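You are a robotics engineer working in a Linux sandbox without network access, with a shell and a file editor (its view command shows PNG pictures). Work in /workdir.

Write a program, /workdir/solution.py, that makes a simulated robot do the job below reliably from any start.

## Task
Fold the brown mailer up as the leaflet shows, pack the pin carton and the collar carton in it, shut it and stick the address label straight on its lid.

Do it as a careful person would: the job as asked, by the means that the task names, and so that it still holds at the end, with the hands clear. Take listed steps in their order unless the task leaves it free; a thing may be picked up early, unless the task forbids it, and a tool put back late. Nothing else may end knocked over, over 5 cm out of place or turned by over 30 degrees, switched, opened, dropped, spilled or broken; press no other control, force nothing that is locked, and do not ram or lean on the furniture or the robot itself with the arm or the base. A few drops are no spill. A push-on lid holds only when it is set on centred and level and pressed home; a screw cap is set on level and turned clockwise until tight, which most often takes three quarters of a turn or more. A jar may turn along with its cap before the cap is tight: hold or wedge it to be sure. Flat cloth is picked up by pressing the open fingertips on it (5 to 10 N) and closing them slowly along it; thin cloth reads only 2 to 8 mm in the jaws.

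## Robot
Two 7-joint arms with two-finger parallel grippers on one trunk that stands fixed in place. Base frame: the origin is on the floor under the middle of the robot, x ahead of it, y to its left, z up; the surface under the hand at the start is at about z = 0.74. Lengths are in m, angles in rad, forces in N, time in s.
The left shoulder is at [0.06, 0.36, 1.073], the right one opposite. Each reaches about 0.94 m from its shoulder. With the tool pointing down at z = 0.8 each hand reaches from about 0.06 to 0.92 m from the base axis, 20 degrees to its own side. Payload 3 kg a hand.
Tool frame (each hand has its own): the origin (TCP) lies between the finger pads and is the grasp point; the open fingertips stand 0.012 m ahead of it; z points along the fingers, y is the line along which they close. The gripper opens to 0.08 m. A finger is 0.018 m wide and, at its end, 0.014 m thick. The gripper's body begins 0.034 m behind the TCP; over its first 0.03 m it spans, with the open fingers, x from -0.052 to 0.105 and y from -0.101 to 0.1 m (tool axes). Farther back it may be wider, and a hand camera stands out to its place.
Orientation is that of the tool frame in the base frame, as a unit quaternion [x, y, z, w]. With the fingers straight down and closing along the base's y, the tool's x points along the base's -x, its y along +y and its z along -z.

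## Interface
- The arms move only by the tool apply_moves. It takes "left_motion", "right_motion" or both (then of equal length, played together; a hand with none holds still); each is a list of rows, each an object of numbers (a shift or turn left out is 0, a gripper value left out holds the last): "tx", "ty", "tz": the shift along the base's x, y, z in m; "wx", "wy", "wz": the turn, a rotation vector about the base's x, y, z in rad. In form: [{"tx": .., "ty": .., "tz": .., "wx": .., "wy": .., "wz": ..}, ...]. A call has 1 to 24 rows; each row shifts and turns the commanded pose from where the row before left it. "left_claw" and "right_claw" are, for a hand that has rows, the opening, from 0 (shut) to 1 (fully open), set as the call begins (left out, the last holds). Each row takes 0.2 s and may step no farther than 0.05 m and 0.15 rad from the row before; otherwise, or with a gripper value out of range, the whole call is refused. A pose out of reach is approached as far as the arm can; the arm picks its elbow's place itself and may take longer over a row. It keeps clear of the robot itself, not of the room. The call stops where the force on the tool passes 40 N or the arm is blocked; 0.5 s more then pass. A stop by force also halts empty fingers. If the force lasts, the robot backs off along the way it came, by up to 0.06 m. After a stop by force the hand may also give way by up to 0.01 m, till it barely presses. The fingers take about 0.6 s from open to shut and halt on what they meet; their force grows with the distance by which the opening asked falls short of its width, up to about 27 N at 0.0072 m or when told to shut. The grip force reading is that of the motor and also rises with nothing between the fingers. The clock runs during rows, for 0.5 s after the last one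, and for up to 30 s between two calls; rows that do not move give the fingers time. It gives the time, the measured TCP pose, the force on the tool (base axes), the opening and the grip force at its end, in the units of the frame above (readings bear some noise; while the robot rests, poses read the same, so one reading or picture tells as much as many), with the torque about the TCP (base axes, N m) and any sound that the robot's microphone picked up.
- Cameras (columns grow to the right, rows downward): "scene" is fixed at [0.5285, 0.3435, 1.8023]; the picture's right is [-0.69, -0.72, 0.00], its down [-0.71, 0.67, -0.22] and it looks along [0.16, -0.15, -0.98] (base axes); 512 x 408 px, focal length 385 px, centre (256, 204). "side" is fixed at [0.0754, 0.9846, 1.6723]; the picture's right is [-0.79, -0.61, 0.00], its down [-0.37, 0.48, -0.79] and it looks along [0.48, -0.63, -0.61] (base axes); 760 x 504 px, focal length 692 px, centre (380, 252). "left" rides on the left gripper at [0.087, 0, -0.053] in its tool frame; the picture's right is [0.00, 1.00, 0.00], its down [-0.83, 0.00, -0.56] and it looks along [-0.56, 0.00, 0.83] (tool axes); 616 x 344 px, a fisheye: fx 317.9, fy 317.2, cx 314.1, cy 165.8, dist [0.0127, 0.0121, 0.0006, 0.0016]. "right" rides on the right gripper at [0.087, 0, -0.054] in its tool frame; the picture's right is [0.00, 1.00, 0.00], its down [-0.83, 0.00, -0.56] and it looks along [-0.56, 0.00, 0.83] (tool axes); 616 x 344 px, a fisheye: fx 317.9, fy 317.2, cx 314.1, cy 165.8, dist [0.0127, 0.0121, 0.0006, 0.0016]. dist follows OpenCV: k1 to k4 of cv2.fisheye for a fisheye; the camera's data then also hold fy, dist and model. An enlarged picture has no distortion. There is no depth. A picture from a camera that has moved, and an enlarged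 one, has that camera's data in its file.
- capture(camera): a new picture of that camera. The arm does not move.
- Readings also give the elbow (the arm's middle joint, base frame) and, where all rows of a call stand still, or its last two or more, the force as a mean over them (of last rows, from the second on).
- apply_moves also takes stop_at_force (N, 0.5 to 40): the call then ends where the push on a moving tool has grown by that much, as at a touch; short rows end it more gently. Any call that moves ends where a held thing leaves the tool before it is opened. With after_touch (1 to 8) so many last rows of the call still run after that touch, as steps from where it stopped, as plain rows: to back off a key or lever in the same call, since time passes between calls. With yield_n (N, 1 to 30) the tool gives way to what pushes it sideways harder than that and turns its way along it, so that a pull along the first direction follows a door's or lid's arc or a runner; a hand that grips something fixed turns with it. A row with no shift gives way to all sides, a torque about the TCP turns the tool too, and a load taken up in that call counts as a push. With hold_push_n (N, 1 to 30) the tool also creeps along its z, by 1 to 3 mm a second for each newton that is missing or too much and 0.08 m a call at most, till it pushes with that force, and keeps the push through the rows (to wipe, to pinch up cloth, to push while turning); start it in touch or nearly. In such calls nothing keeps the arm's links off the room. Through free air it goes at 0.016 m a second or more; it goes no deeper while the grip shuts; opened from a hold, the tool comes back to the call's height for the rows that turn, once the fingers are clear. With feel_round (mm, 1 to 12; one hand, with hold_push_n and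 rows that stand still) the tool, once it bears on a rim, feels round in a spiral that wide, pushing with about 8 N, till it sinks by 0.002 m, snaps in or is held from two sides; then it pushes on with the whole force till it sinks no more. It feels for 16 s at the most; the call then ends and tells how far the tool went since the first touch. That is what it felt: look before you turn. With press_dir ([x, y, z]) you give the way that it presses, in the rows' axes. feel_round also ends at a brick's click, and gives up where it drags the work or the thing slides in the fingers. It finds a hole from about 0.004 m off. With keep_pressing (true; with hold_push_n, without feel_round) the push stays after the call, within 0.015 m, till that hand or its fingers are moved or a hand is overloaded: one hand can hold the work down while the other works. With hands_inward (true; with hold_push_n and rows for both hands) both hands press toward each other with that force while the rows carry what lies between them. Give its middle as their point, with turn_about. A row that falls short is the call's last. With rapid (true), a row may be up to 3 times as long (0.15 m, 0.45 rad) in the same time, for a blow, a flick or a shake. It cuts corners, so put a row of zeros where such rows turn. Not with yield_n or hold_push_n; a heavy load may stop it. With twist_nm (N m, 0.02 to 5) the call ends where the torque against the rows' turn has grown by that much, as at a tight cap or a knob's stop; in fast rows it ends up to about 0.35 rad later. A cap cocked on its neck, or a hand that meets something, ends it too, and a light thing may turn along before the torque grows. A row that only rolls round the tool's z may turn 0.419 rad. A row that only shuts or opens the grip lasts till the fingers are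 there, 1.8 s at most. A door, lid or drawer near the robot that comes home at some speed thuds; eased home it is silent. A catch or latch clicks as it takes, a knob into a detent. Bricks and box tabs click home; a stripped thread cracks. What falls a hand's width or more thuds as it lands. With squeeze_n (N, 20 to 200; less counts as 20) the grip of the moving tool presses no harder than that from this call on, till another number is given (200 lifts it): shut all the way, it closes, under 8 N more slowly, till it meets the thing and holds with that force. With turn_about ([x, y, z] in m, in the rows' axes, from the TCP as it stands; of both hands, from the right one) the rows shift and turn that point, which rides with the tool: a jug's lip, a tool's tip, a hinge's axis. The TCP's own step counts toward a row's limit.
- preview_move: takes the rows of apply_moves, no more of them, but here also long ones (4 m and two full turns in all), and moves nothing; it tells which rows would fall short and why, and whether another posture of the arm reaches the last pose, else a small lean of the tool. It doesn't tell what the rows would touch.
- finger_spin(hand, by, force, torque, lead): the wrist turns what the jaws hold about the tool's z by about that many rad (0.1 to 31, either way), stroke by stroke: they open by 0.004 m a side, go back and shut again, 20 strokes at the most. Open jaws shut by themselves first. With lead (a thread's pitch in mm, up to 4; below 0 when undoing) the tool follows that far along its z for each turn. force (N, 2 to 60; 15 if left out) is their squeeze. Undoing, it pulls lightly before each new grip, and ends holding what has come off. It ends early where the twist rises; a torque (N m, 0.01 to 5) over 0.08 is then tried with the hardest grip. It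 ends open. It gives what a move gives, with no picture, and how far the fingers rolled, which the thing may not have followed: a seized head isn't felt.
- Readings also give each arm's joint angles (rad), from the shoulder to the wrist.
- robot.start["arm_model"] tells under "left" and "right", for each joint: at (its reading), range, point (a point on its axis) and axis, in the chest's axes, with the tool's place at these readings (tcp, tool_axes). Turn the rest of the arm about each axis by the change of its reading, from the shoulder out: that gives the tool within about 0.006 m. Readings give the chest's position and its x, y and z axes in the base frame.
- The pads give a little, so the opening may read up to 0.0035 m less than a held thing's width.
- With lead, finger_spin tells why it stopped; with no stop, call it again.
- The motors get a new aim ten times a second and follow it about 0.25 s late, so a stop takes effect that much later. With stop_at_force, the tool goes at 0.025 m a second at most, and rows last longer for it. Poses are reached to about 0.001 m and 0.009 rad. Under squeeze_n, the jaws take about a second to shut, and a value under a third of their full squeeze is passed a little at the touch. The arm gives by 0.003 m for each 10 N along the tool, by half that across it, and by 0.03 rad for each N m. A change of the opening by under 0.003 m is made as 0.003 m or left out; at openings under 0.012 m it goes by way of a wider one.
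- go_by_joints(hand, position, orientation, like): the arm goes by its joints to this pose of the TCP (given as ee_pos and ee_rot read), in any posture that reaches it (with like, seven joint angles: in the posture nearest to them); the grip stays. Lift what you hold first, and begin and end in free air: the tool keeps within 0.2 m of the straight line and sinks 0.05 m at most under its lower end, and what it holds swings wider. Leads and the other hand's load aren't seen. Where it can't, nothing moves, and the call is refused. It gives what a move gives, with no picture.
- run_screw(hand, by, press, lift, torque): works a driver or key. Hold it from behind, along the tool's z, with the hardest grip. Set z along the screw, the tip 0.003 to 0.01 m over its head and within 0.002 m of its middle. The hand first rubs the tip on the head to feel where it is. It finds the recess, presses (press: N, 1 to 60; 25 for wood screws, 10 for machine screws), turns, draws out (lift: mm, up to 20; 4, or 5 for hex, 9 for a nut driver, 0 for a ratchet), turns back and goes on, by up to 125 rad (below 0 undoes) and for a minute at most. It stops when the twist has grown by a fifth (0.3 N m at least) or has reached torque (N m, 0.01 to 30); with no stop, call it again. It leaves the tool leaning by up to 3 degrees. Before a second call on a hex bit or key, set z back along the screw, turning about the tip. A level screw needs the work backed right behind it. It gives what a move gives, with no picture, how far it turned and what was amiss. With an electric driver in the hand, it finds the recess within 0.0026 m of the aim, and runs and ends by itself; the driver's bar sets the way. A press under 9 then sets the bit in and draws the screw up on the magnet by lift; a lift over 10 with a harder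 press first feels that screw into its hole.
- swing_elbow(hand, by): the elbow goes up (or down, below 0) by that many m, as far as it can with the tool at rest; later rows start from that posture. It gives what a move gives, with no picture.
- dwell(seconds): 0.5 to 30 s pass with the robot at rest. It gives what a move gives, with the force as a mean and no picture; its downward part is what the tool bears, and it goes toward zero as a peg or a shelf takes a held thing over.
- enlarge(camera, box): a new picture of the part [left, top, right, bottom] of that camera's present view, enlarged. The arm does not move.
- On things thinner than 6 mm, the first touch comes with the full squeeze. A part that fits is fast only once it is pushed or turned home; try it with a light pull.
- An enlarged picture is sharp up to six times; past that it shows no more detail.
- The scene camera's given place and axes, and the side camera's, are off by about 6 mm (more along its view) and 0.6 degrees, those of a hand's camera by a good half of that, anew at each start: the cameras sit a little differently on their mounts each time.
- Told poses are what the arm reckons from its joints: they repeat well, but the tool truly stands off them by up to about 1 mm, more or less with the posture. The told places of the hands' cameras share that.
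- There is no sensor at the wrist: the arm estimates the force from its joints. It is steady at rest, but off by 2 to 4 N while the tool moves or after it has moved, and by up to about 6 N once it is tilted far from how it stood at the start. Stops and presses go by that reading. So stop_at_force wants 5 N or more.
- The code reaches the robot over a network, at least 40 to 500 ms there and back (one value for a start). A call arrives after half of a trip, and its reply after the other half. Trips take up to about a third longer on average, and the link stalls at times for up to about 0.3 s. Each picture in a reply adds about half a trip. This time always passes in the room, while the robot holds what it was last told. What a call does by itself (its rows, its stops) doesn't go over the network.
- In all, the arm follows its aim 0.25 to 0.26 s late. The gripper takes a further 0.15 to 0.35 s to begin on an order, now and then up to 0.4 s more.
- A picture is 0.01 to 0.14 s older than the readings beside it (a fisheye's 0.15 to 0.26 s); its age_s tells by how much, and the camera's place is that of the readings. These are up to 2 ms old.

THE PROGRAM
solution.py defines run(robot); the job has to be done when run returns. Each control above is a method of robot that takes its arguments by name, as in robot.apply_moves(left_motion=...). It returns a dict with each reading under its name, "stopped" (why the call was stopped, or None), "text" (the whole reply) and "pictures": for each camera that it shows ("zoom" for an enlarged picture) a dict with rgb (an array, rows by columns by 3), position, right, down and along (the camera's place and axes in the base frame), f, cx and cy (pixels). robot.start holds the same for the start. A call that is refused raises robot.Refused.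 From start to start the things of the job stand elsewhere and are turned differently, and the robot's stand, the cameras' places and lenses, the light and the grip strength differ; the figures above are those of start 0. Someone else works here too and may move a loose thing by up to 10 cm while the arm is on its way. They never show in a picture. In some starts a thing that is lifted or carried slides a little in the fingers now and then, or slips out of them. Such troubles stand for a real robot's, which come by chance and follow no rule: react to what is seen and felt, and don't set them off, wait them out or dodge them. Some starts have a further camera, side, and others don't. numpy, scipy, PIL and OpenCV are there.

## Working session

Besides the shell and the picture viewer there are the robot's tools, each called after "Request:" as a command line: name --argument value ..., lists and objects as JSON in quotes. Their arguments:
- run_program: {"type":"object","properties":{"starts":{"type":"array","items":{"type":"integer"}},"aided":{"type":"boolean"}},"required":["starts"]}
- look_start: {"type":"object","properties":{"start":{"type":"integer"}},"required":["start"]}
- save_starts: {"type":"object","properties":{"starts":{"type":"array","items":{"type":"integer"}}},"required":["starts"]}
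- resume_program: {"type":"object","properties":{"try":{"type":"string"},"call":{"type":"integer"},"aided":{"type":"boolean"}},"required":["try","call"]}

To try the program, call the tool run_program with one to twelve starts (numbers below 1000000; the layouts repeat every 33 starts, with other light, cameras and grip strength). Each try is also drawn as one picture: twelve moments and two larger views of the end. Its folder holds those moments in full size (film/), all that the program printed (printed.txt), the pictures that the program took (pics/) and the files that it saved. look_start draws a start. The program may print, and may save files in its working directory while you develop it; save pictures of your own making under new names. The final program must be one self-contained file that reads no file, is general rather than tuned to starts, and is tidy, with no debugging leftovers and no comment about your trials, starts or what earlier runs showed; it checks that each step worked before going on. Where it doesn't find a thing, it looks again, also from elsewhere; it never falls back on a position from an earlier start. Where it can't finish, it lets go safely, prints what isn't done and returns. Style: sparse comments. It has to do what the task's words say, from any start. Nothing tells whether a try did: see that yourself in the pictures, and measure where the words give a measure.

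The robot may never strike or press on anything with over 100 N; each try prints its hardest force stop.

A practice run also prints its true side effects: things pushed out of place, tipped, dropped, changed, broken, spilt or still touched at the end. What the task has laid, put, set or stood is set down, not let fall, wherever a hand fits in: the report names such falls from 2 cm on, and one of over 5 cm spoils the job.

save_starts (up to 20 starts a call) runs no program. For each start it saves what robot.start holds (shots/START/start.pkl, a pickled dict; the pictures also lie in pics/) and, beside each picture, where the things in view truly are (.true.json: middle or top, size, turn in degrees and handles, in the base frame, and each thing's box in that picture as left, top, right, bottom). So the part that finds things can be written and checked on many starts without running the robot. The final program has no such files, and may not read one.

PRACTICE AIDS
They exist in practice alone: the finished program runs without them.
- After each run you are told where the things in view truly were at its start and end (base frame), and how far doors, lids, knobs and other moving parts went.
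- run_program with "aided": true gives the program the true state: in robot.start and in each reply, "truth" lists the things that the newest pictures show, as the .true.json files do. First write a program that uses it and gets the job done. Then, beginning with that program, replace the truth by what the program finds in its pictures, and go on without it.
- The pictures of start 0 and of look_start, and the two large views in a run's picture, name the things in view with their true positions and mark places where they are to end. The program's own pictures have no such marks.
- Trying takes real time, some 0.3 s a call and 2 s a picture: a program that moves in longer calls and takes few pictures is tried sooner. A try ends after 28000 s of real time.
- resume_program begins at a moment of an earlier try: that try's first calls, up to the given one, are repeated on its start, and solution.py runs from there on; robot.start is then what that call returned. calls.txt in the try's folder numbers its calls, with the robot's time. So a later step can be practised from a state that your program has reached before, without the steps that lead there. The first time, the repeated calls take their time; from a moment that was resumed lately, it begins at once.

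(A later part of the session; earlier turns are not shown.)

View /workdir/dev/sheet0.png

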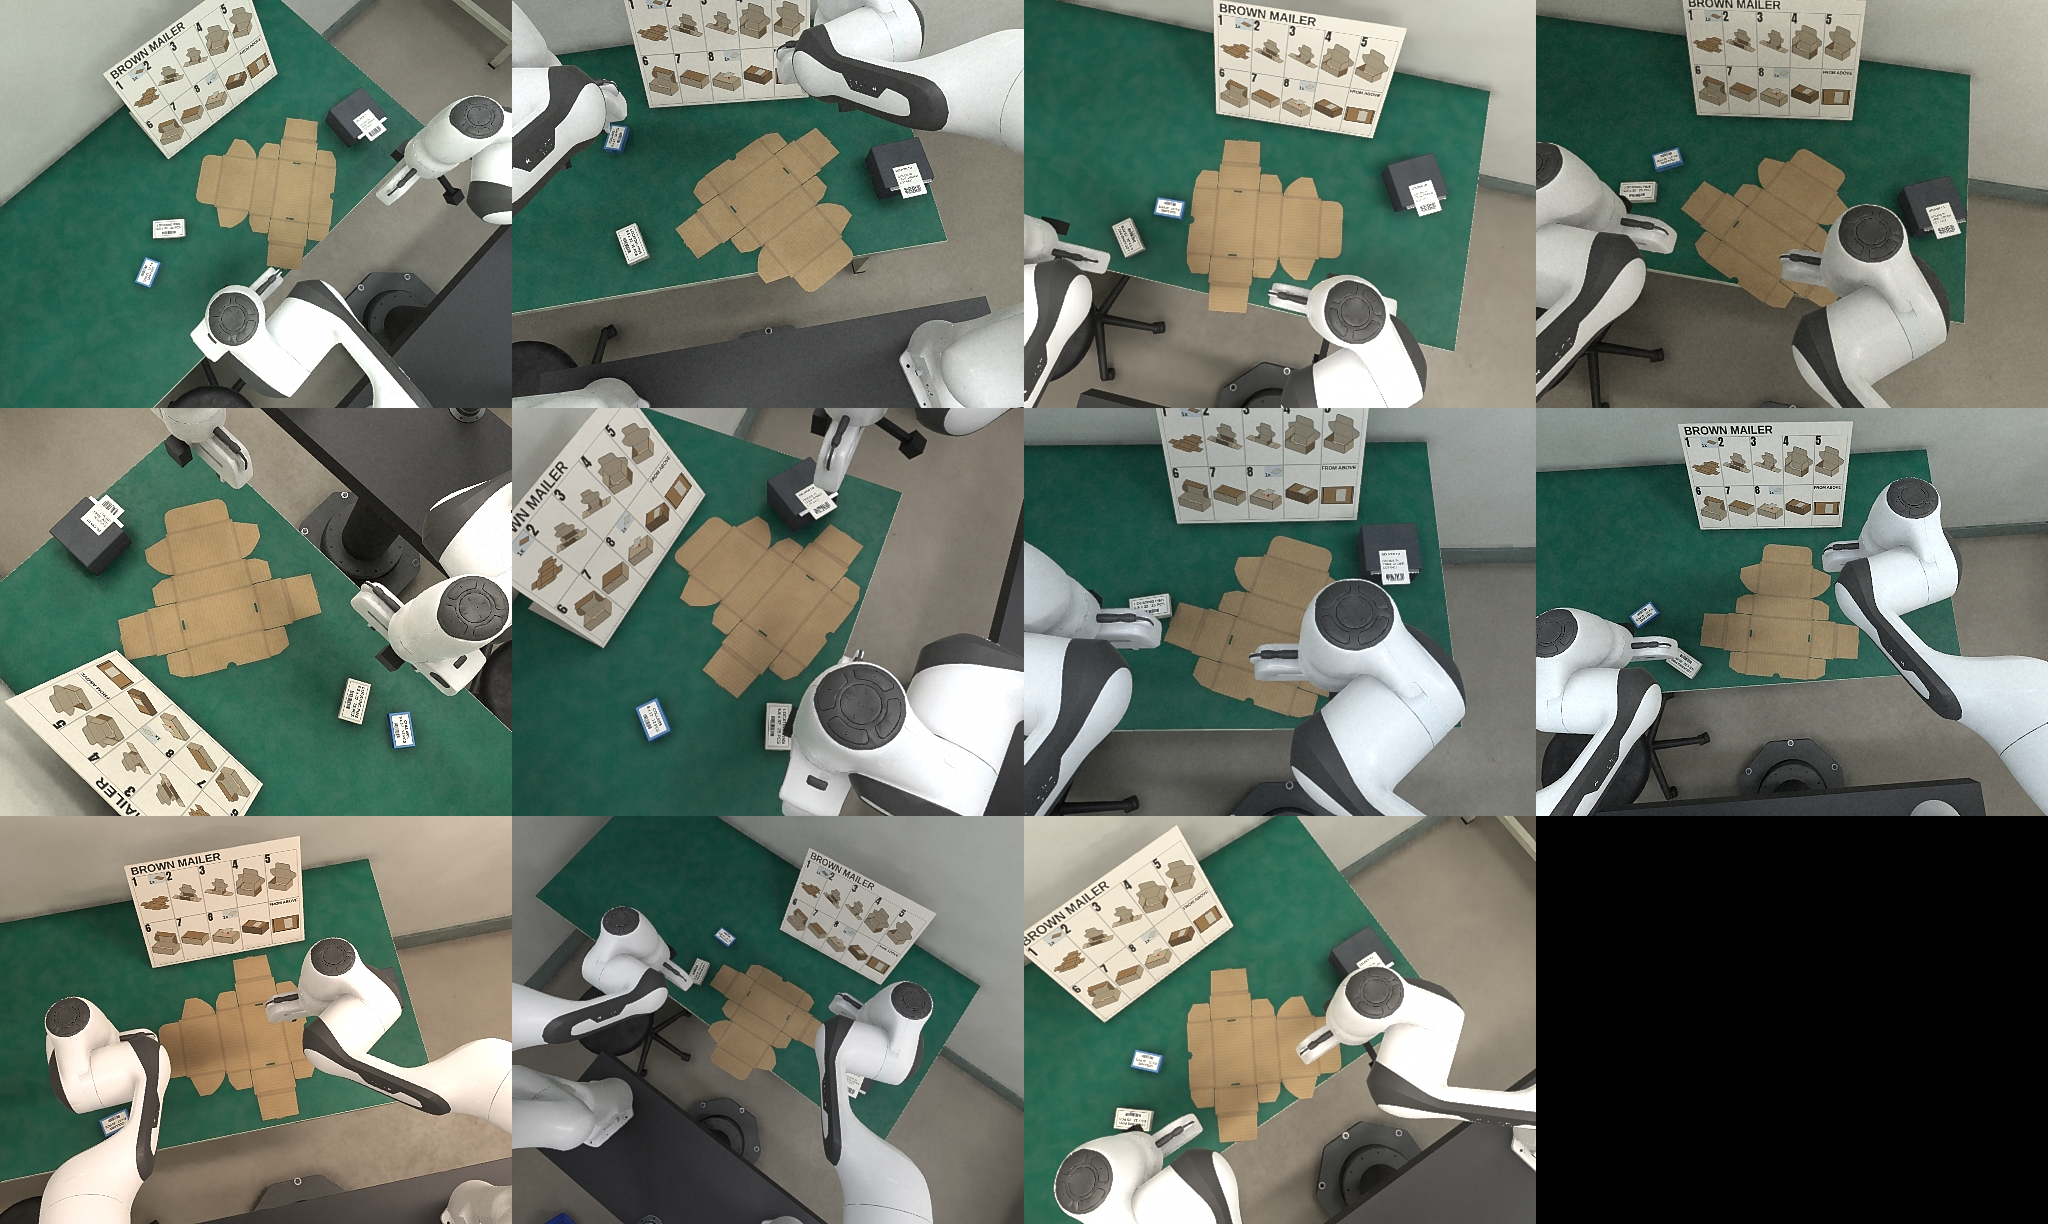

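View /workdir/dev/sheet1.png

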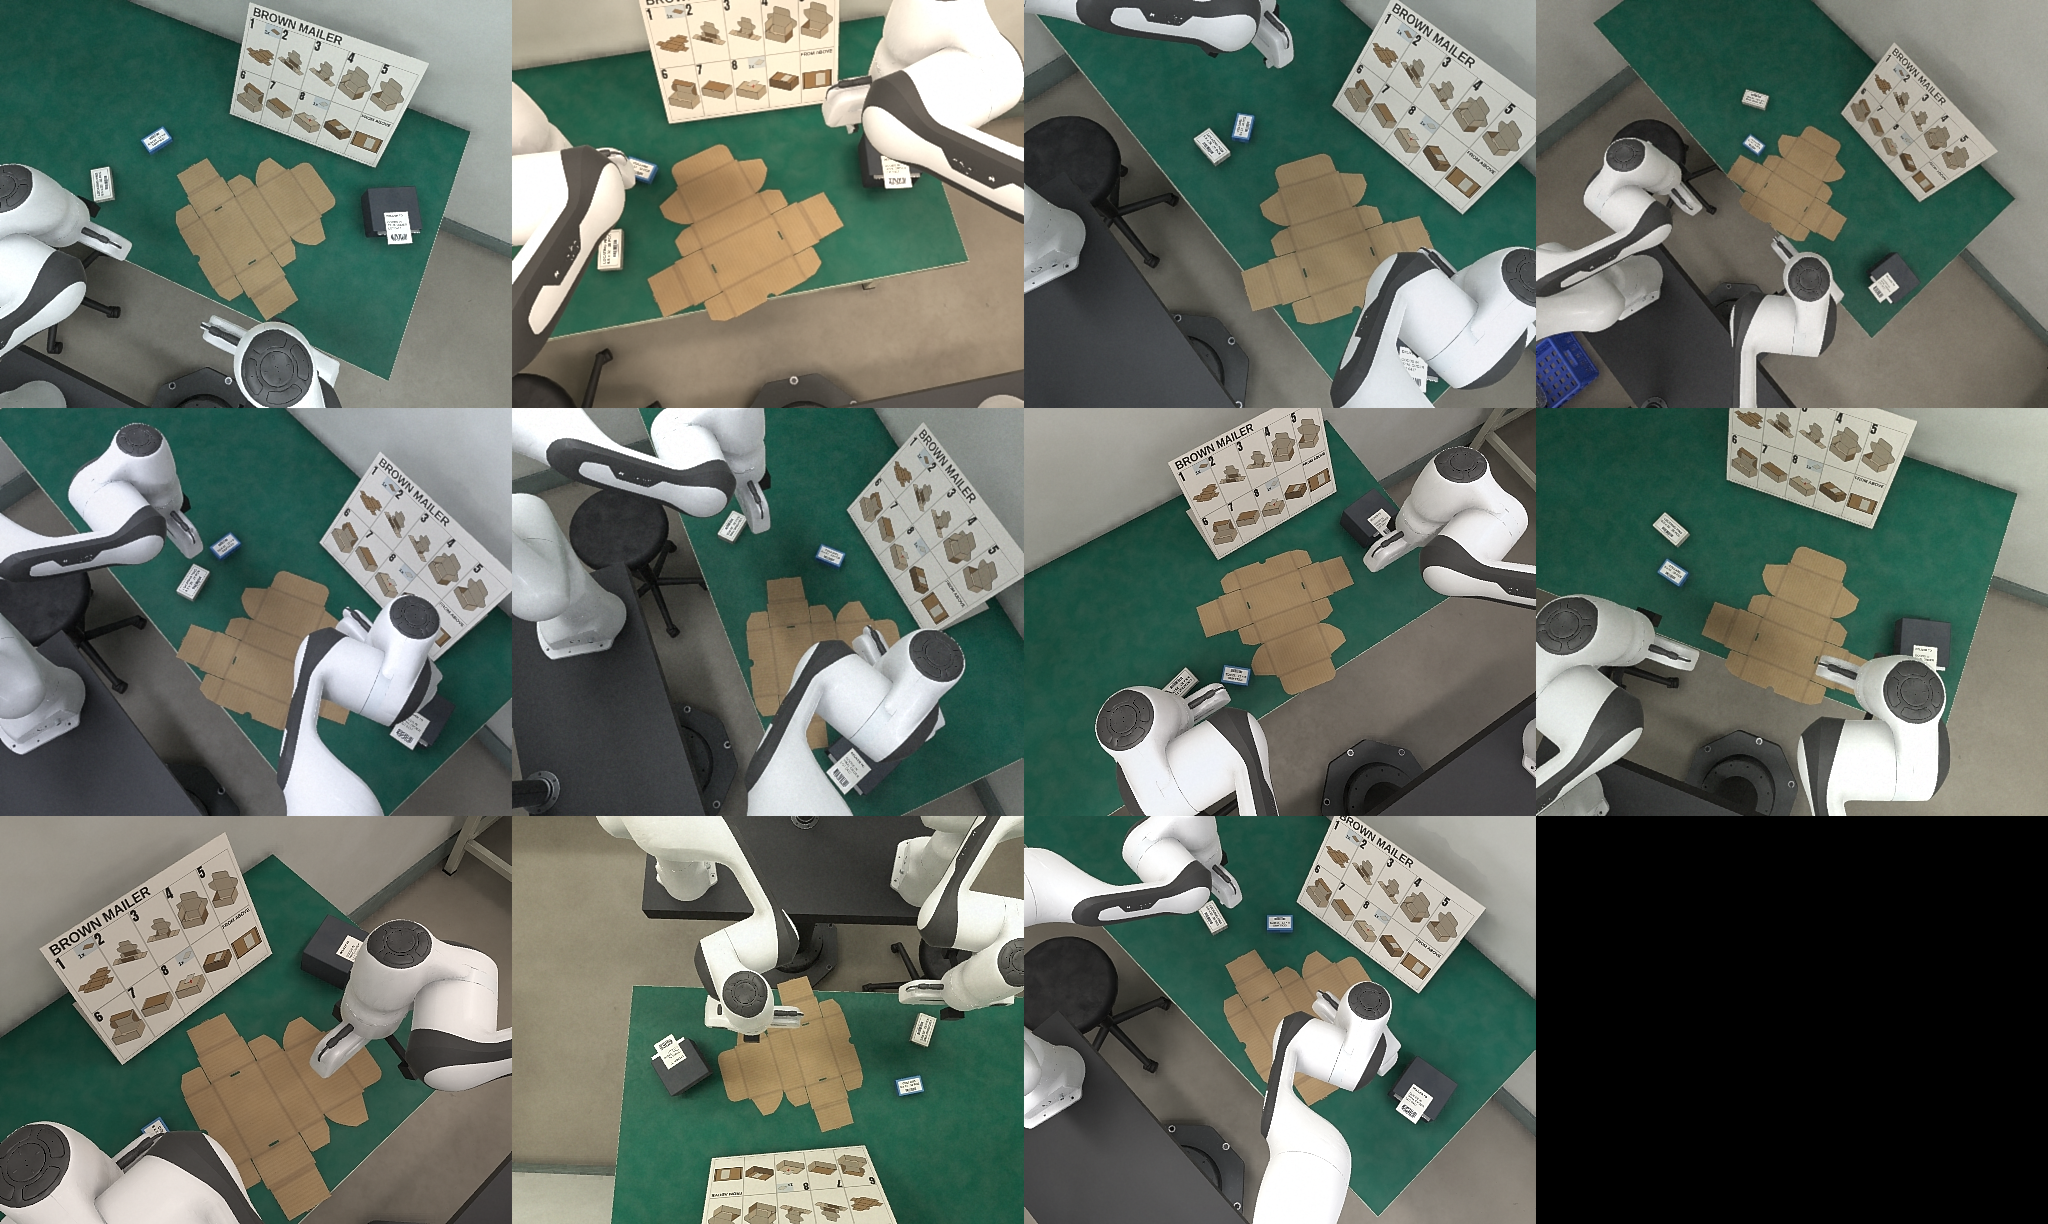

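View /workdir/dev/sheet2.png

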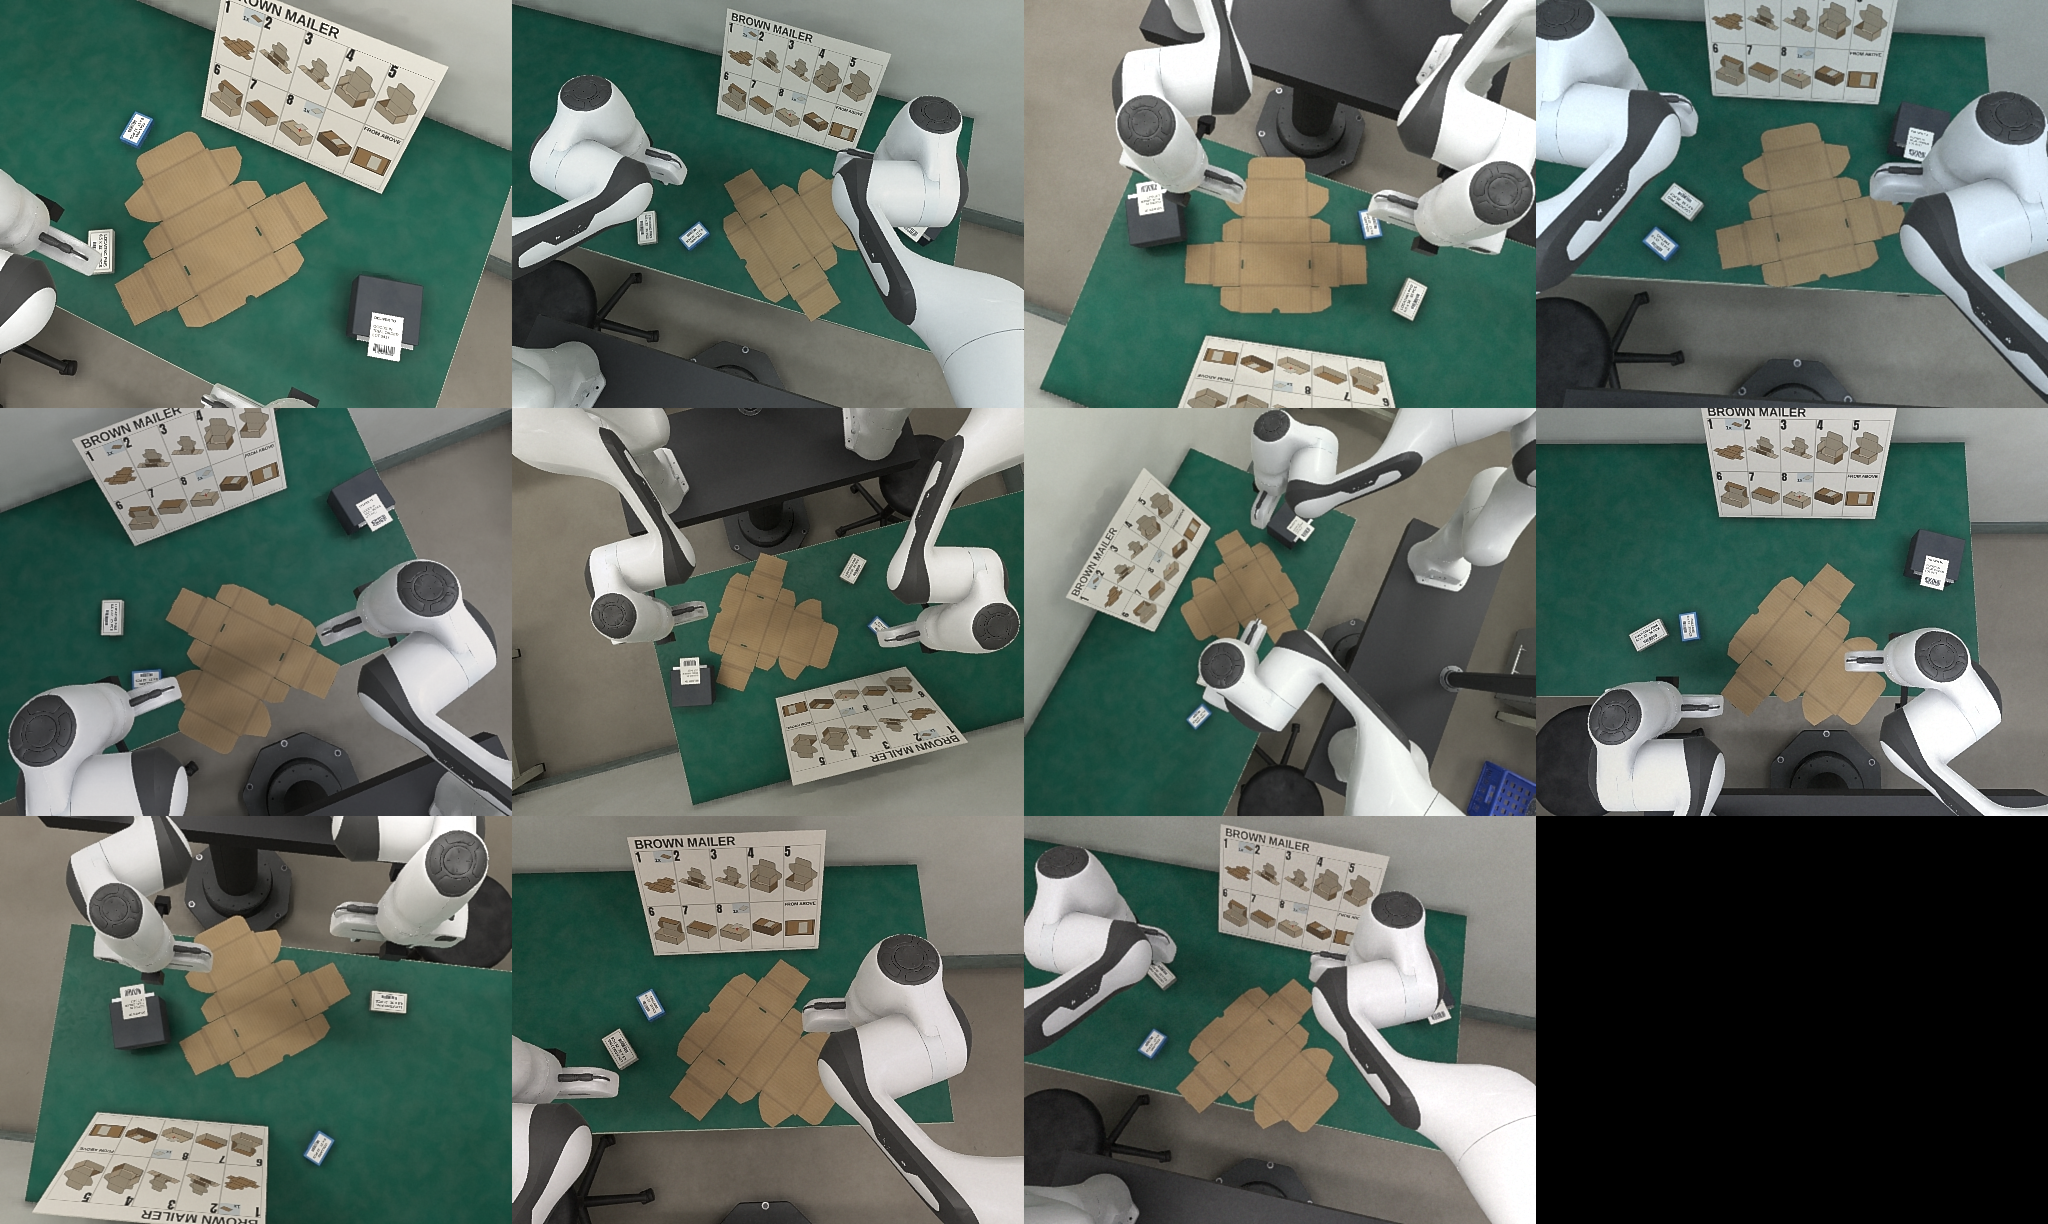

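```bash
cd /workdir && cat > solution.py <<'E'
import numpy as np, pickle, json
from PIL import Image
def run(robot):
    print(json.dumps(robot.start.get('truth')))
    out={}
    for name,cam,box in [('leafA','scene',[185,0,290,110]),('leafB','scene',[275,20,390,140]),('leaf','scene',[185,0,390,140]),('blank','scene',[150,130,330,320]),('blankA','scene',[155,135,245,235]),('blankB','scene',[235,135,325,235]),('feed','scene',[350,145,430,225])]:
        r=robot.enlarge(camera=cam,box=box)
        p=r['pictures']['zoom']
        print(name,{k:(v.shape if hasattr(v,'shape') else v) for k,v in p.items()}, r['time'])
        out[name]=p
        Image.fromarray(p['rgb']).save(f'z_{name}.png')
    print(r['text'])
    print(r.keys())
    pickle.dump(out,open('zooms.pkl','wb'))
E
python3 - <<'E'
import json,glob
T={}
for f in glob.glob('/workdir/shots/*/pics/*.true.json'):
    for t in json.load(open(f))['things']: T.setdefault(t['name'],[]).append((f,t))
for n,v in T.items(): print(n,len(v),v[0])
E
```

```text
brown mailer 132 ('/workdir/shots/3/pics/000_side.true.json', {'name': 'brown mailer', 'centre': [0.609, 0.137, 0.741], 'size': [0.176, 0.103, 0.003], 'yaw': -115.0, 'tilt': 0, 'foot_top_z': [0.74, 0.743], 'box': [308, 253, 387, 323]})
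pin carton 132 ('/workdir/shots/3/pics/000_side.true.json', {'name': 'pin carton', 'centre': [0.682, 0.469, 0.75], 'size': [0.086, 0.048, 0.02], 'yaw': -78.0, 'tilt': 0, 'foot_top_z': [0.74, 0.76], 'box': [335, 172, 369, 200]})
brown mailer inside 132 ('/workdir/shots/3/pics/000_side.true.json', {'name': 'brown mailer inside', 'top': [0.613, 0.135, 0.743], 'size': [0.132, 0.076], 'yaw': -115.0})
collar carton 132 ('/workdir/shots/3/pics/000_side.true.json', {'name': 'collar carton', 'centre': [0.784, 0.421, 0.749], 'size': [0.07, 0.044, 0.019], 'yaw': 118.0, 'tilt': 0, 'foot_top_z': [0.74, 0.759], 'box': [382, 178, 418, 203]})
address label 132 ('/workdir/shots/3/pics/000_side.true.json', {'name': 'address label', 'centre': [0.71, -0.268, 0.815], 'size': [0.056, 0.076, 0.0], 'yaw': -66.0, 'tilt': 0, 'foot_top_z': [0.815, 0.816], 'box': [458, 403, 535, 467]})
brown mailer right inner wall 100 ('/workdir/shots/3/pics/000_side.true.json', {'name': 'brown mailer right inner wall', 'centre': [0.529, -0.034, 0.741], 'handles': [[0.519, -0.056, 0.741]], 'moves': 'turns', 'axis': [-0.91, 0.42, 0.0], 'pivot': [0.542, -0.007, 0.741], 'now': -0.0, 'shut_open': [90.0, 0.0], 'box': [287, 344, 357, 382]})
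brown mailer right wall top 108 ('/workdir/shots/3/pics/000_side.true.json', {'name': 'brown mailer right wall top', 'centre': [0.543, -0.004, 0.741], 'moves': 'turns', 'axis': [-0.91, 0.42, 0.0], 'pivot': [0.545, 0.0, 0.741], 'now': -0.0, 'shut_open': [90.0, 0.0], 'box': [297, 341, 357, 352]})
brown mailer right outer wall 100 ('/workdir/shots/3/pics/000_side.true.json', {'name': 'brown mailer right outer wall', 'centre': [0.558, 0.028, 0.741], 'moves': 'turns', 'axis': [-0.91, 0.42, 0.0], 'pivot': [0.572, 0.057, 0.741], 'now': -0.0, 'shut_open': [90.0, 0.0], 'box': [296, 314, 367, 350]})
brown mailer right front ear 92 ('/workdir/shots/3/pics/000_side.true.json', {'name': 'brown mailer right front ear', 'centre': [0.49, 0.074, 0.741], 'handles': [[0.486, 0.057, 0.741]], 'moves': 'turns', 'axis': [-0.91, 0.42, 0.0], 'pivot': [0.497, 0.095, 0.741], 'now': -0.0, 'shut_open': [90.0, 0.0], 'box': [271, 308, 307, 333]})
brown mailer left front ear 72 ('/workdir/shots/3/pics/000_side.true.json', {'name': 'brown mailer left front ear', 'centre': [0.581, 0.269, 0.741], 'handles': [[0.591, 0.282, 0.741]], 'moves': 'turns', 'axis': [0.91, -0.42, 0.0], 'pivot': [0.569, 0.249, 0.741], 'now': -0.0, 'shut_open': [90.0, 0.0], 'box': [304, 237, 338, 253]})
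brown mailer right back ear 88 ('/workdir/shots/3/pics/000_side.true.json', {'name': 'brown mailer right back ear', 'centre': [0.637, 0.005, 0.741], 'handles': [[0.627, -0.009, 0.741]], 'moves': 'turns', 'axis': [-0.91, 0.42, 0.0], 'pivot': [0.649, 0.024, 0.741], 'now': 0.0, 'shut_open': [90.0, 0.0], 'box': [364, 321, 404, 345]})
brown mailer front wall 68 ('/workdir/shots/3/pics/000_side.true.json', {'name': 'brown mailer front wall', 'centre': [0.534, 0.172, 0.741], 'moves': 'turns', 'axis': [0.42, 0.91, 0.0], 'pivot': [0.562, 0.158, 0.741], 'now': 0.0, 'shut_open': [90.0, 0.0], 'box': [273, 250, 333, 314]})
brown mailer left outer wall 92 ('/workdir/shots/3/pics/000_side.true.json', {'name': 'brown mailer left outer wall', 'centre': [0.66, 0.245, 0.741], 'moves': 'turns', 'axis': [0.91, -0.42, 0.0], 'pivot': [0.646, 0.217, 0.741], 'now': -0.0, 'shut_open': [90.0, 0.0], 'box': [334, 234, 393, 259]})
brown mailer left wall top 88 ('/workdir/shots/3/pics/000_side.true.json', {'name': 'brown mailer left wall top', 'centre': [0.674, 0.277, 0.741], 'moves': 'turns', 'axis': [0.91, -0.42, 0.0], 'pivot': [0.673, 0.274, 0.741], 'now': -0.0, 'shut_open': [90.0, 0.0], 'box': [344, 233, 391, 239]})
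brown mailer left inner wall 96 ('/workdir/shots/3/pics/000_side.true.json', {'name': 'brown mailer left inner wall', 'centre': [0.689, 0.308, 0.741], 'handles': [[0.699, 0.329, 0.741]], 'moves': 'turns', 'axis': [0.91, -0.42, 0.0], 'pivot': [0.676, 0.28, 0.741], 'now': -0.0, 'shut_open': [90.0, 0.0], 'box': [344, 216, 395, 238]})
brown mailer right lid wing 64 ('/workdir/shots/3/pics/000_side.true.json', {'name': 'brown mailer right lid wing', 'centre': [0.716, -0.023, 0.741], 'handles': [[0.715, -0.048, 0.741]], 'moves': 'turns', 'axis': [-0.91, 0.42, 0.0], 'pivot': [0.724, -0.002, 0.741], 'now': 0.0, 'shut_open': [90.0, 0.0], 'box': [407, 322, 462, 353]})
brown mailer lid 72 ('/workdir/shots/23/pics/000_side.true.json', {'name': 'brown mailer lid', 'centre': [0.639, -0.147, 0.741], 'moves': 'turns', 'axis': [-0.67, -0.75, 0.0], 'pivot': [0.602, -0.114, 0.741], 'now': -0.0, 'shut_open': [90.0, 0.0], 'box': [409, 306, 511, 393]})
brown mailer tuck flap 64 ('/workdir/shots/23/pics/000_side.true.json', {'name': 'brown mailer tuck flap', 'centre': [0.697, -0.199, 0.741], 'handles': [[0.712, -0.212, 0.741]], 'moves': 'turns', 'axis': [-0.67, -0.75, 0.0], 'pivot': [0.676, -0.18, 0.741], 'now': -0.0, 'shut_open': [90.0, 0.0], 'box': [469, 330, 538, 404]})
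brown mailer back wall 88 ('/workdir/shots/23/pics/000_side.true.json', {'name': 'brown mailer back wall', 'centre': [0.579, -0.093, 0.741], 'moves': 'turns', 'axis': [-0.67, -0.75, 0.0], 'pivot': [0.555, -0.072, 0.741], 'now': -0.0, 'shut_open': [90.0, 0.0], 'box': [372, 289, 459, 368]})
label feeder 92 ('/workdir/shots/23/pics/000_side.true.json', {'name': 'label feeder', 'centre': [0.678, -0.38, 0.777], 'size': [0.12, 0.118, 0.075], 'yaw': -115.0, 'tilt': 0, 'foot_top_z': [0.74, 0.815], 'box': [491, 396, 596, 504]})
brown mailer left lid wing 84 ('/workdir/shots/23/pics/000_side.true.json', {'name': 'brown mailer left lid wing', 'centre': [0.706, -0.072, 0.741], 'handles': [[0.728, -0.062, 0.741]], 'moves': 'turns', 'axis': [0.75, -0.67, 0.0], 'pivot': [0.689, -0.088, 0.741], 'now': 0.0, 'shut_open': [90.0, 0.0], 'box': [458, 297, 509, 327]})
brown mailer left back ear 80 ('/workdir/shots/8/pics/000_side.true.json', {'name': 'brown mailer left back ear', 'centre': [0.482, 0.134, 0.741], 'handles': [[0.465, 0.131, 0.741]], 'moves': 'turns', 'axis': [0.02, 1.0, 0.0], 'pivot': [0.504, 0.136, 0.741], 'now': 0.0, 'shut_open': [90.0, 0.0], 'box': [334, 277, 367, 305]})
leaflet 4 ('/workdir/shots/27/pics/000_side.true.json', {'name': 'leaflet', 'centre': [0.892, 0.043, 0.873], 'size': [0.42, 0.193, 0.265], 'yaw': -91.0, 'tilt': 0, 'foot_top_z': [0.74, 1.005], 'box': [21, 155, 306, 380]})
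```

Request:
run_program --starts '[2]' --aided true

```text
start 2: the program crashed; ended at 0 s after 1 calls; force stops 0; side effects: none; picture: runs/003_start2/film.png
truly, at the start (base frame, m): brown mailer middle [0.637, 0.24, 0.741], turned -171.0 degrees; pin carton middle [0.539, 0.488, 0.75], turned 40.0 degrees; brown mailer inside top [0.637, 0.236, 0.743], turned -171.0 degrees; collar carton middle [0.634, 0.409, 0.749], turned 93.0 degrees; address label middle [0.787, -0.199, 0.815], turned -61.0 degrees; brown mailer right lid wing middle [0.564, 0.062, 0.741], turned to 0.0 degrees (shut 90.0, open 0.0); brown mailer right back ear middle [0.543, 0.142, 0.741], turned to 0.0 degrees (shut 90.0, open 0.0); brown mailer right front ear middle [0.518, 0.303, 0.741], turned to -0.0 degrees (shut 90.0, open 0.0); brown mailer tuck flap middle [0.675, 0.0, 0.741], turned to -0.0 degrees (shut 90.0, open 0.0); brown mailer lid middle [0.663, 0.077, 0.741], turned to -0.0 degrees (shut 90.0, open 0.0); brown mailer right inner wall middle [0.45, 0.21, 0.741], turned to -0.0 degrees (shut 90.0, open 0.0); brown mailer right wall top middle [0.484, 0.215, 0.741], turned to -0.0 degrees (shut 90.0, open 0.0); brown mailer front wall middle [0.624, 0.321, 0.741], turned to 0.0 degrees (shut 90.0, open 0.0); brown mailer right outer wall middle [0.518, 0.221, 0.741], turned to -0.0 degrees (shut 90.0, open 0.0); brown mailer back wall middle [0.65, 0.157, 0.741], turned to -0.0 degrees (shut 90.0, open 0.0); brown mailer left lid wing middle [0.761, 0.093, 0.741], turned to 0.0 degrees (shut 90.0, open 0.0)
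truly, at the end (base frame, m): brown mailer middle [0.637, 0.24, 0.741], turned -171.0 degrees; pin carton middle [0.539, 0.488, 0.75], turned 40.0 degrees; brown mailer inside top [0.637, 0.236, 0.743], turned -171.0 degrees; collar carton middle [0.634, 0.409, 0.749], turned 93.0 degrees; address label middle [0.787, -0.199, 0.815], turned -61.0 degrees; brown mailer right lid wing middle [0.564, 0.062, 0.741], turned to 0.0 degrees (shut 90.0, open 0.0); brown mailer right back ear middle [0.543, 0.142, 0.741], turned to 0.0 degrees (shut 90.0, open 0.0); brown mailer right front ear middle [0.518, 0.303, 0.741], turned to -0.0 degrees (shut 90.0, open 0.0); brown mailer tuck flap middle [0.675, 0.0, 0.741], turned to -0.0 degrees (shut 90.0, open 0.0); brown mailer lid middle [0.663, 0.077, 0.741], turned to -0.0 degrees (shut 90.0, open 0.0); brown mailer right inner wall middle [0.45, 0.21, 0.741], turned to -0.0 degrees (shut 90.0, open 0.0); brown mailer right wall top middle [0.484, 0.215, 0.741], turned to -0.0 degrees (shut 90.0, open 0.0); brown mailer front wall middle [0.624, 0.321, 0.741], turned to 0.0 degrees (shut 90.0, open 0.0); brown mailer right outer wall middle [0.518, 0.221, 0.741], turned to -0.0 degrees (shut 90.0, open 0.0); brown mailer back wall middle [0.65, 0.157, 0.741], turned to -0.0 degrees (shut 90.0, open 0.0); brown mailer left lid wing middle [0.761, 0.093, 0.741], turned to 0.0 degrees (shut 90.0, open 0.0)
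truly, parts that move: brown mailer right lid wing turns from 90 (shut) to 0 (open) degrees: 0 at the start, 0 to 0 on the way, 0 at the end; brown mailer right back ear turns from 90 (shut) to 0 (open) degrees: 0 at the start, 0 to 0 on the way, 0 at the end; brown mailer right front ear turns from 90 (shut) to 0 (open) degrees: -0 at the start, -0 to -0 on the way, -0 at the end; brown mailer tuck flap turns from 90 (shut) to 0 (open) degrees: -0 at the start, -0 to -0 on the way, -0 at the end; brown mailer lid turns from 90 (shut) to 0 (open) degrees: -0 at the start, -0 to -0 on the way, -0 at the end; brown mailer right inner wall turns from 90 (shut) to 0 (open) degrees: -0 at the start, -0 to -0 on the way, -0 at the end; brown mailer right wall top turns from 90 (shut) to 0 (open) degrees: -0 at the start, -0 to -0 on the way, -0 at the end; brown mailer front wall turns from 90 (shut) to 0 (open) degrees: 0 at the start, 0 to 0 on the way, 0 at the end
: [0.543, 0.142, 0.741], "handles": [[0.526, 0.143, 0.741]], "moves": "turns", "axis": [-0.16, 0.99, 0.0], "pivot": [0.566, 0.144, 0.741], "now": 0.0, "shut_open": [90.0, 0.0]}, {"name": "brown mailer right front ear", "centre": [0.518, 0.303, 0.741], "handles": [[0.502, 0.297, 0.741]], "moves": "turns", "axis": [-0.16, 0.99, 0.0], "pivot": [0.54, 0.309, 0.741], "now": -0.0, "shut_open": [90.0, 0.0]}, {"name": "brown mailer tuck flap", "centre": [0.675, 0.0, 0.741], "handles": [[0.678, -0.019, 0.741]], "moves": "turns", "axis": [-0.99, -0.16, 0.0], "pivot": [0.67, 0.028, 0.741], "now": -0.0, "shut_open": [90.0, 0.0]}, {"name": "brown mailer lid", "centre": [0.663, 0.077, 0.741], "moves": "turns", "axis": [-0.99, -0.16, 0.0], "pivot": [0.655, 0.127, 0.741], "now": -0.0, "shut_open": [90.0, 0.0]}, {"name": "brown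 mailer right inner wall", "centre": [0.45, 0.21, 0.741], "handles": [[0.427, 0.206, 0.741]], "moves": "turns", "axis": [-0.16, 0.99, 0.0], "pivot": [0.481, 0.215, 0.741], "now": -0.0, "shut_open": [90.0, 0.0]}, {"name": "brown mailer right wall top", "centre": [0.484, 0.215, 0.741], "moves": "turns", "axis": [-0.16, 0.99, 0.0], "pivot": [0.487, 0.216, 0.741], "now": -0.0, "shut_open": [90.0, 0.0]}, {"name": "brown mailer front wall", "centre": [0.624, 0.321, 0.741], "moves": "turns", "axis": [0.99, 0.16, 0.0], "pivot": [0.629, 0.29, 0.741], "now": 0.0, "shut_open": [90.0, 0.0]}, {"name": "brown mailer right outer wall", "centre": [0.518, 0.221, 0.741], "moves": "turns", "axis": [-0.16, 0.99, 0.0], "pivot": [0.549, 0.226, 0.741], "now": -0.0, "shut_open": [90.0, 0.0]}, {"name": "brown mailer back wall", "centre": [0.65, 0.157, 0.741], "moves": "turns", "axis": [-0.99, -0.16, 0.0], "pivot": [0.645, 0.189, 0.741], "now": -0.0, "shut_open": [90.0, 0.0]}, {"name": "brown mailer left lid wing", "centre": [0.761, 0.093, 0.741], "handles": [[0.786, 0.087, 0.741]], "moves": "turns", "axis": [0.16, -0.99, 0.0], "pivot": [0.738, 0.091, 0.741], "now": 0.0, "shut_open": [90.0, 0.0]}]
Traceback (most recent call last):
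  File "solution.py", line 9, in run
    print(name,{k:(v.shape if hasattr(v,'shape') else v) for k,v in p.items()}, r['time'])
                                                                                ~^^^^^^^^
KeyError: 'time'
```

```bash
cd /workdir && sed -i "s/, r\['time'\])/)/; s/    print(json.dumps.*//" solution.py && ls -R runs
```

```text
runs:
003_start2

runs/003_start2:
calls.txt
film
film.png
pics
printed.txt
solution.py

runs/003_start2/film:
00_0s.png
01_0s.png
02_0s.png
03_0s.png
04_0s.png
05_0s.png
06_0s.png
07_0s.png
08_0s.png
09_0s.png
10_0s.png
11_0s.png

runs/003_start2/pics:
000_left.json
000_left.png
000_right.json
000_right.png
000_scene.json
000_scene.png
000_side.json
000_side.png
001_zoom.json
001_zoom.png
```

Request:
run_program --starts '[2]' --aided true

```text
start 2: the program ran to its end; ended at 4 s after 7 calls; force stops 0; side effects: none; picture: runs/004_start2/film.png
truly, at the start (base frame, m): brown mailer middle [0.637, 0.24, 0.741], turned -171.0 degrees; pin carton middle [0.539, 0.488, 0.75], turned 40.0 degrees; brown mailer inside top [0.637, 0.236, 0.743], turned -171.0 degrees; collar carton middle [0.634, 0.409, 0.749], turned 93.0 degrees; address label middle [0.787, -0.199, 0.815], turned -61.0 degrees; brown mailer right lid wing middle [0.564, 0.062, 0.741], turned to 0.0 degrees (shut 90.0, open 0.0); brown mailer right back ear middle [0.543, 0.142, 0.741], turned to 0.0 degrees (shut 90.0, open 0.0); brown mailer right front ear middle [0.518, 0.303, 0.741], turned to -0.0 degrees (shut 90.0, open 0.0); brown mailer tuck flap middle [0.675, 0.0, 0.741], turned to -0.0 degrees (shut 90.0, open 0.0); brown mailer lid middle [0.663, 0.077, 0.741], turned to -0.0 degrees (shut 90.0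, open 0.0); brown mailer right inner wall middle [0.45, 0.21, 0.741], turned to -0.0 degrees (shut 90.0, open 0.0); brown mailer right wall top middle [0.484, 0.215, 0.741], turned to -0.0 degrees (shut 90.0, open 0.0); brown mailer front wall middle [0.624, 0.321, 0.741], turned to 0.0 degrees (shut 90.0, open 0.0); brown mailer right outer wall middle [0.518, 0.221, 0.741], turned to -0.0 degrees (shut 90.0, open 0.0); brown mailer back wall middle [0.65, 0.157, 0.741], turned to -0.0 degrees (shut 90.0, open 0.0); brown mailer left lid wing middle [0.761, 0.093, 0.741], turned to 0.0 degrees (shut 90.0, open 0.0)
truly, at the end (base frame, m): brown mailer middle [0.637, 0.24, 0.741], turned -171.0 degrees; pin carton middle [0.539, 0.488, 0.75], turned 40.0 degrees; brown mailer inside top [0.637, 0.236, 0.743], turned -171.0 degrees; collar carton middle [0.634, 0.409, 0.749], turned 93.0 degrees; address label middle [0.787, -0.199, 0.815], turned -61.0 degrees; brown mailer right lid wing middle [0.564, 0.062, 0.741], turned to 0.0 degrees (shut 90.0, open 0.0); brown mailer right back ear middle [0.543, 0.142, 0.741], turned to 0.0 degrees (shut 90.0, open 0.0); brown mailer right front ear middle [0.518, 0.303, 0.741], turned to -0.0 degrees (shut 90.0, open 0.0); brown mailer tuck flap middle [0.675, 0.0, 0.741], turned to -0.0 degrees (shut 90.0, open 0.0); brown mailer lid middle [0.663, 0.077, 0.741], turned to -0.0 degrees (shut 90.0, open 0.0); brown mailer right inner wall middle [0.45, 0.21, 0.741], turned to -0.0 degrees (shut 90.0, open 0.0); brown mailer right wall top middle [0.484, 0.215, 0.741], turned to -0.0 degrees (shut 90.0, open 0.0); brown mailer front wall middle [0.624, 0.321, 0.741], turned to 0.0 degrees (shut 90.0, open 0.0); brown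 mailer right outer wall middle [0.518, 0.221, 0.741], turned to -0.0 degrees (shut 90.0, open 0.0); brown mailer back wall middle [0.65, 0.157, 0.741], turned to -0.0 degrees (shut 90.0, open 0.0); brown mailer left lid wing middle [0.761, 0.093, 0.741], turned to 0.0 degrees (shut 90.0, open 0.0)
truly, parts that move: brown mailer right lid wing turns from 90 (shut) to 0 (open) degrees: 0 at the start, 0 to 0 on the way, 0 at the end; brown mailer right back ear turns from 90 (shut) to 0 (open) degrees: 0 at the start, 0 to 0 on the way, 0 at the end; brown mailer right front ear turns from 90 (shut) to 0 (open) degrees: -0 at the start, -0 to -0 on the way, -0 at the end; brown mailer tuck flap turns from 90 (shut) to 0 (open) degrees: -0 at the start, -0 to -0 on the way, -0 at the end; brown mailer lid turns from 90 (shut) to 0 (open) degrees: -0 at the start, -0 to -0 on the way, -0 at the end; brown mailer right inner wall turns from 90 (shut) to 0 (open) degrees: -0 at the start, -0 to -0 on the way, -0 at the end; brown mailer right wall top turns from 90 (shut) to 0 (open) degrees: -0 at the start, -0 to -0 on the way, -0 at the end; brown mailer front wall turns from 90 (shut) to 0 (open) degrees: 0 at the start, 0 to 0 on the way, 0 at the end
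leafA {'position': (3,), 'right': (3,), 'down': (3,), 'along': (3,), 'f': 1606.2, 'cx': 324.6, 'cy': 756.7, 'age_s': 0.034, 'rgb': (408, 512, 3)}
leafB {'position': (3,), 'right': (3,), 'down': (3,), 'along': (3,), 'f': 1472.4, 'cx': -4.1, 'cy': 625.6, 'age_s': 0.042, 'rgb': (408, 512, 3)}
leaf {'position': (3,), 'right': (3,), 'down': (3,), 'along': (3,), 'f': 1081.6, 'cx': 177.3, 'cy': 509.5, 'age_s': 0.037, 'rgb': (408, 512, 3)}
blank {'position': (3,), 'right': (3,), 'down': (3,), 'along': (3,), 'f': 929.9, 'cx': 290.4, 'cy': 158.9, 'age_s': 0.022, 'rgb': (408, 512, 3)}
blankA {'position': (3,), 'right': (3,), 'down': (3,), 'along': (3,), 'f': 1766.8, 'cx': 484.5, 'cy': 281.5, 'age_s': 0.026, 'rgb': (408, 512, 3)}
blankB {'position': (3,), 'right': (3,), 'down': (3,), 'along': (3,), 'f': 1766.8, 'cx': 158.1, 'cy': 281.5, 'age_s': 0.024, 'rgb': (408, 512, 3)}
feed {'position': (3,), 'right': (3,), 'down': (3,), 'along': (3,), 'f': 2208.5, 'cx': -427.4, 'cy': 300.9, 'age_s': 0.026, 'rgb': (408, 512, 3)}
5.10 times; it has an f, cx and cy of its own
dict_keys(['stopped', 'text', '5.10 times; it has an f, cx and cy of its own', 'truth', 'pictures'])
```

```bash
cd /workdir && ls runs/004_start2 && cat runs/004_start2/calls.txt && python3 -c "
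from PIL import Image
d='runs/004_start2/'
W=Image.new('RGB',(2048,816))
for i,n in enumerate(['leafA','leafB']):
    W.paste(Image.open(d+f'z_{n}.png').resize((1024,816),Image.BICUBIC),(i*1024,0))
W.save('dev/a.png')
W=Image.new('RGB',(1536,816))
for i,n in enumerate(['blank','blankA','blankB','feed','leaf']):
    W.paste(Image.open(d+f'z_{n}.png'),((i%3)*512,(i//3)*408))
W.save('dev/b.png')
"
```

```text
calls.txt
film
film.png
pics
printed.txt
solution.py
z_blank.png
z_blankA.png
z_blankB.png
z_feed.png
z_leaf.png
z_leafA.png
z_leafB.png
zooms.pkl
1 0.2 s enlarge
2 0.7 s enlarge
3 1.2 s enlarge
4 1.8 s enlarge
5 2.3 s enlarge
6 2.9 s enlarge
7 3.5 s enlarge
```

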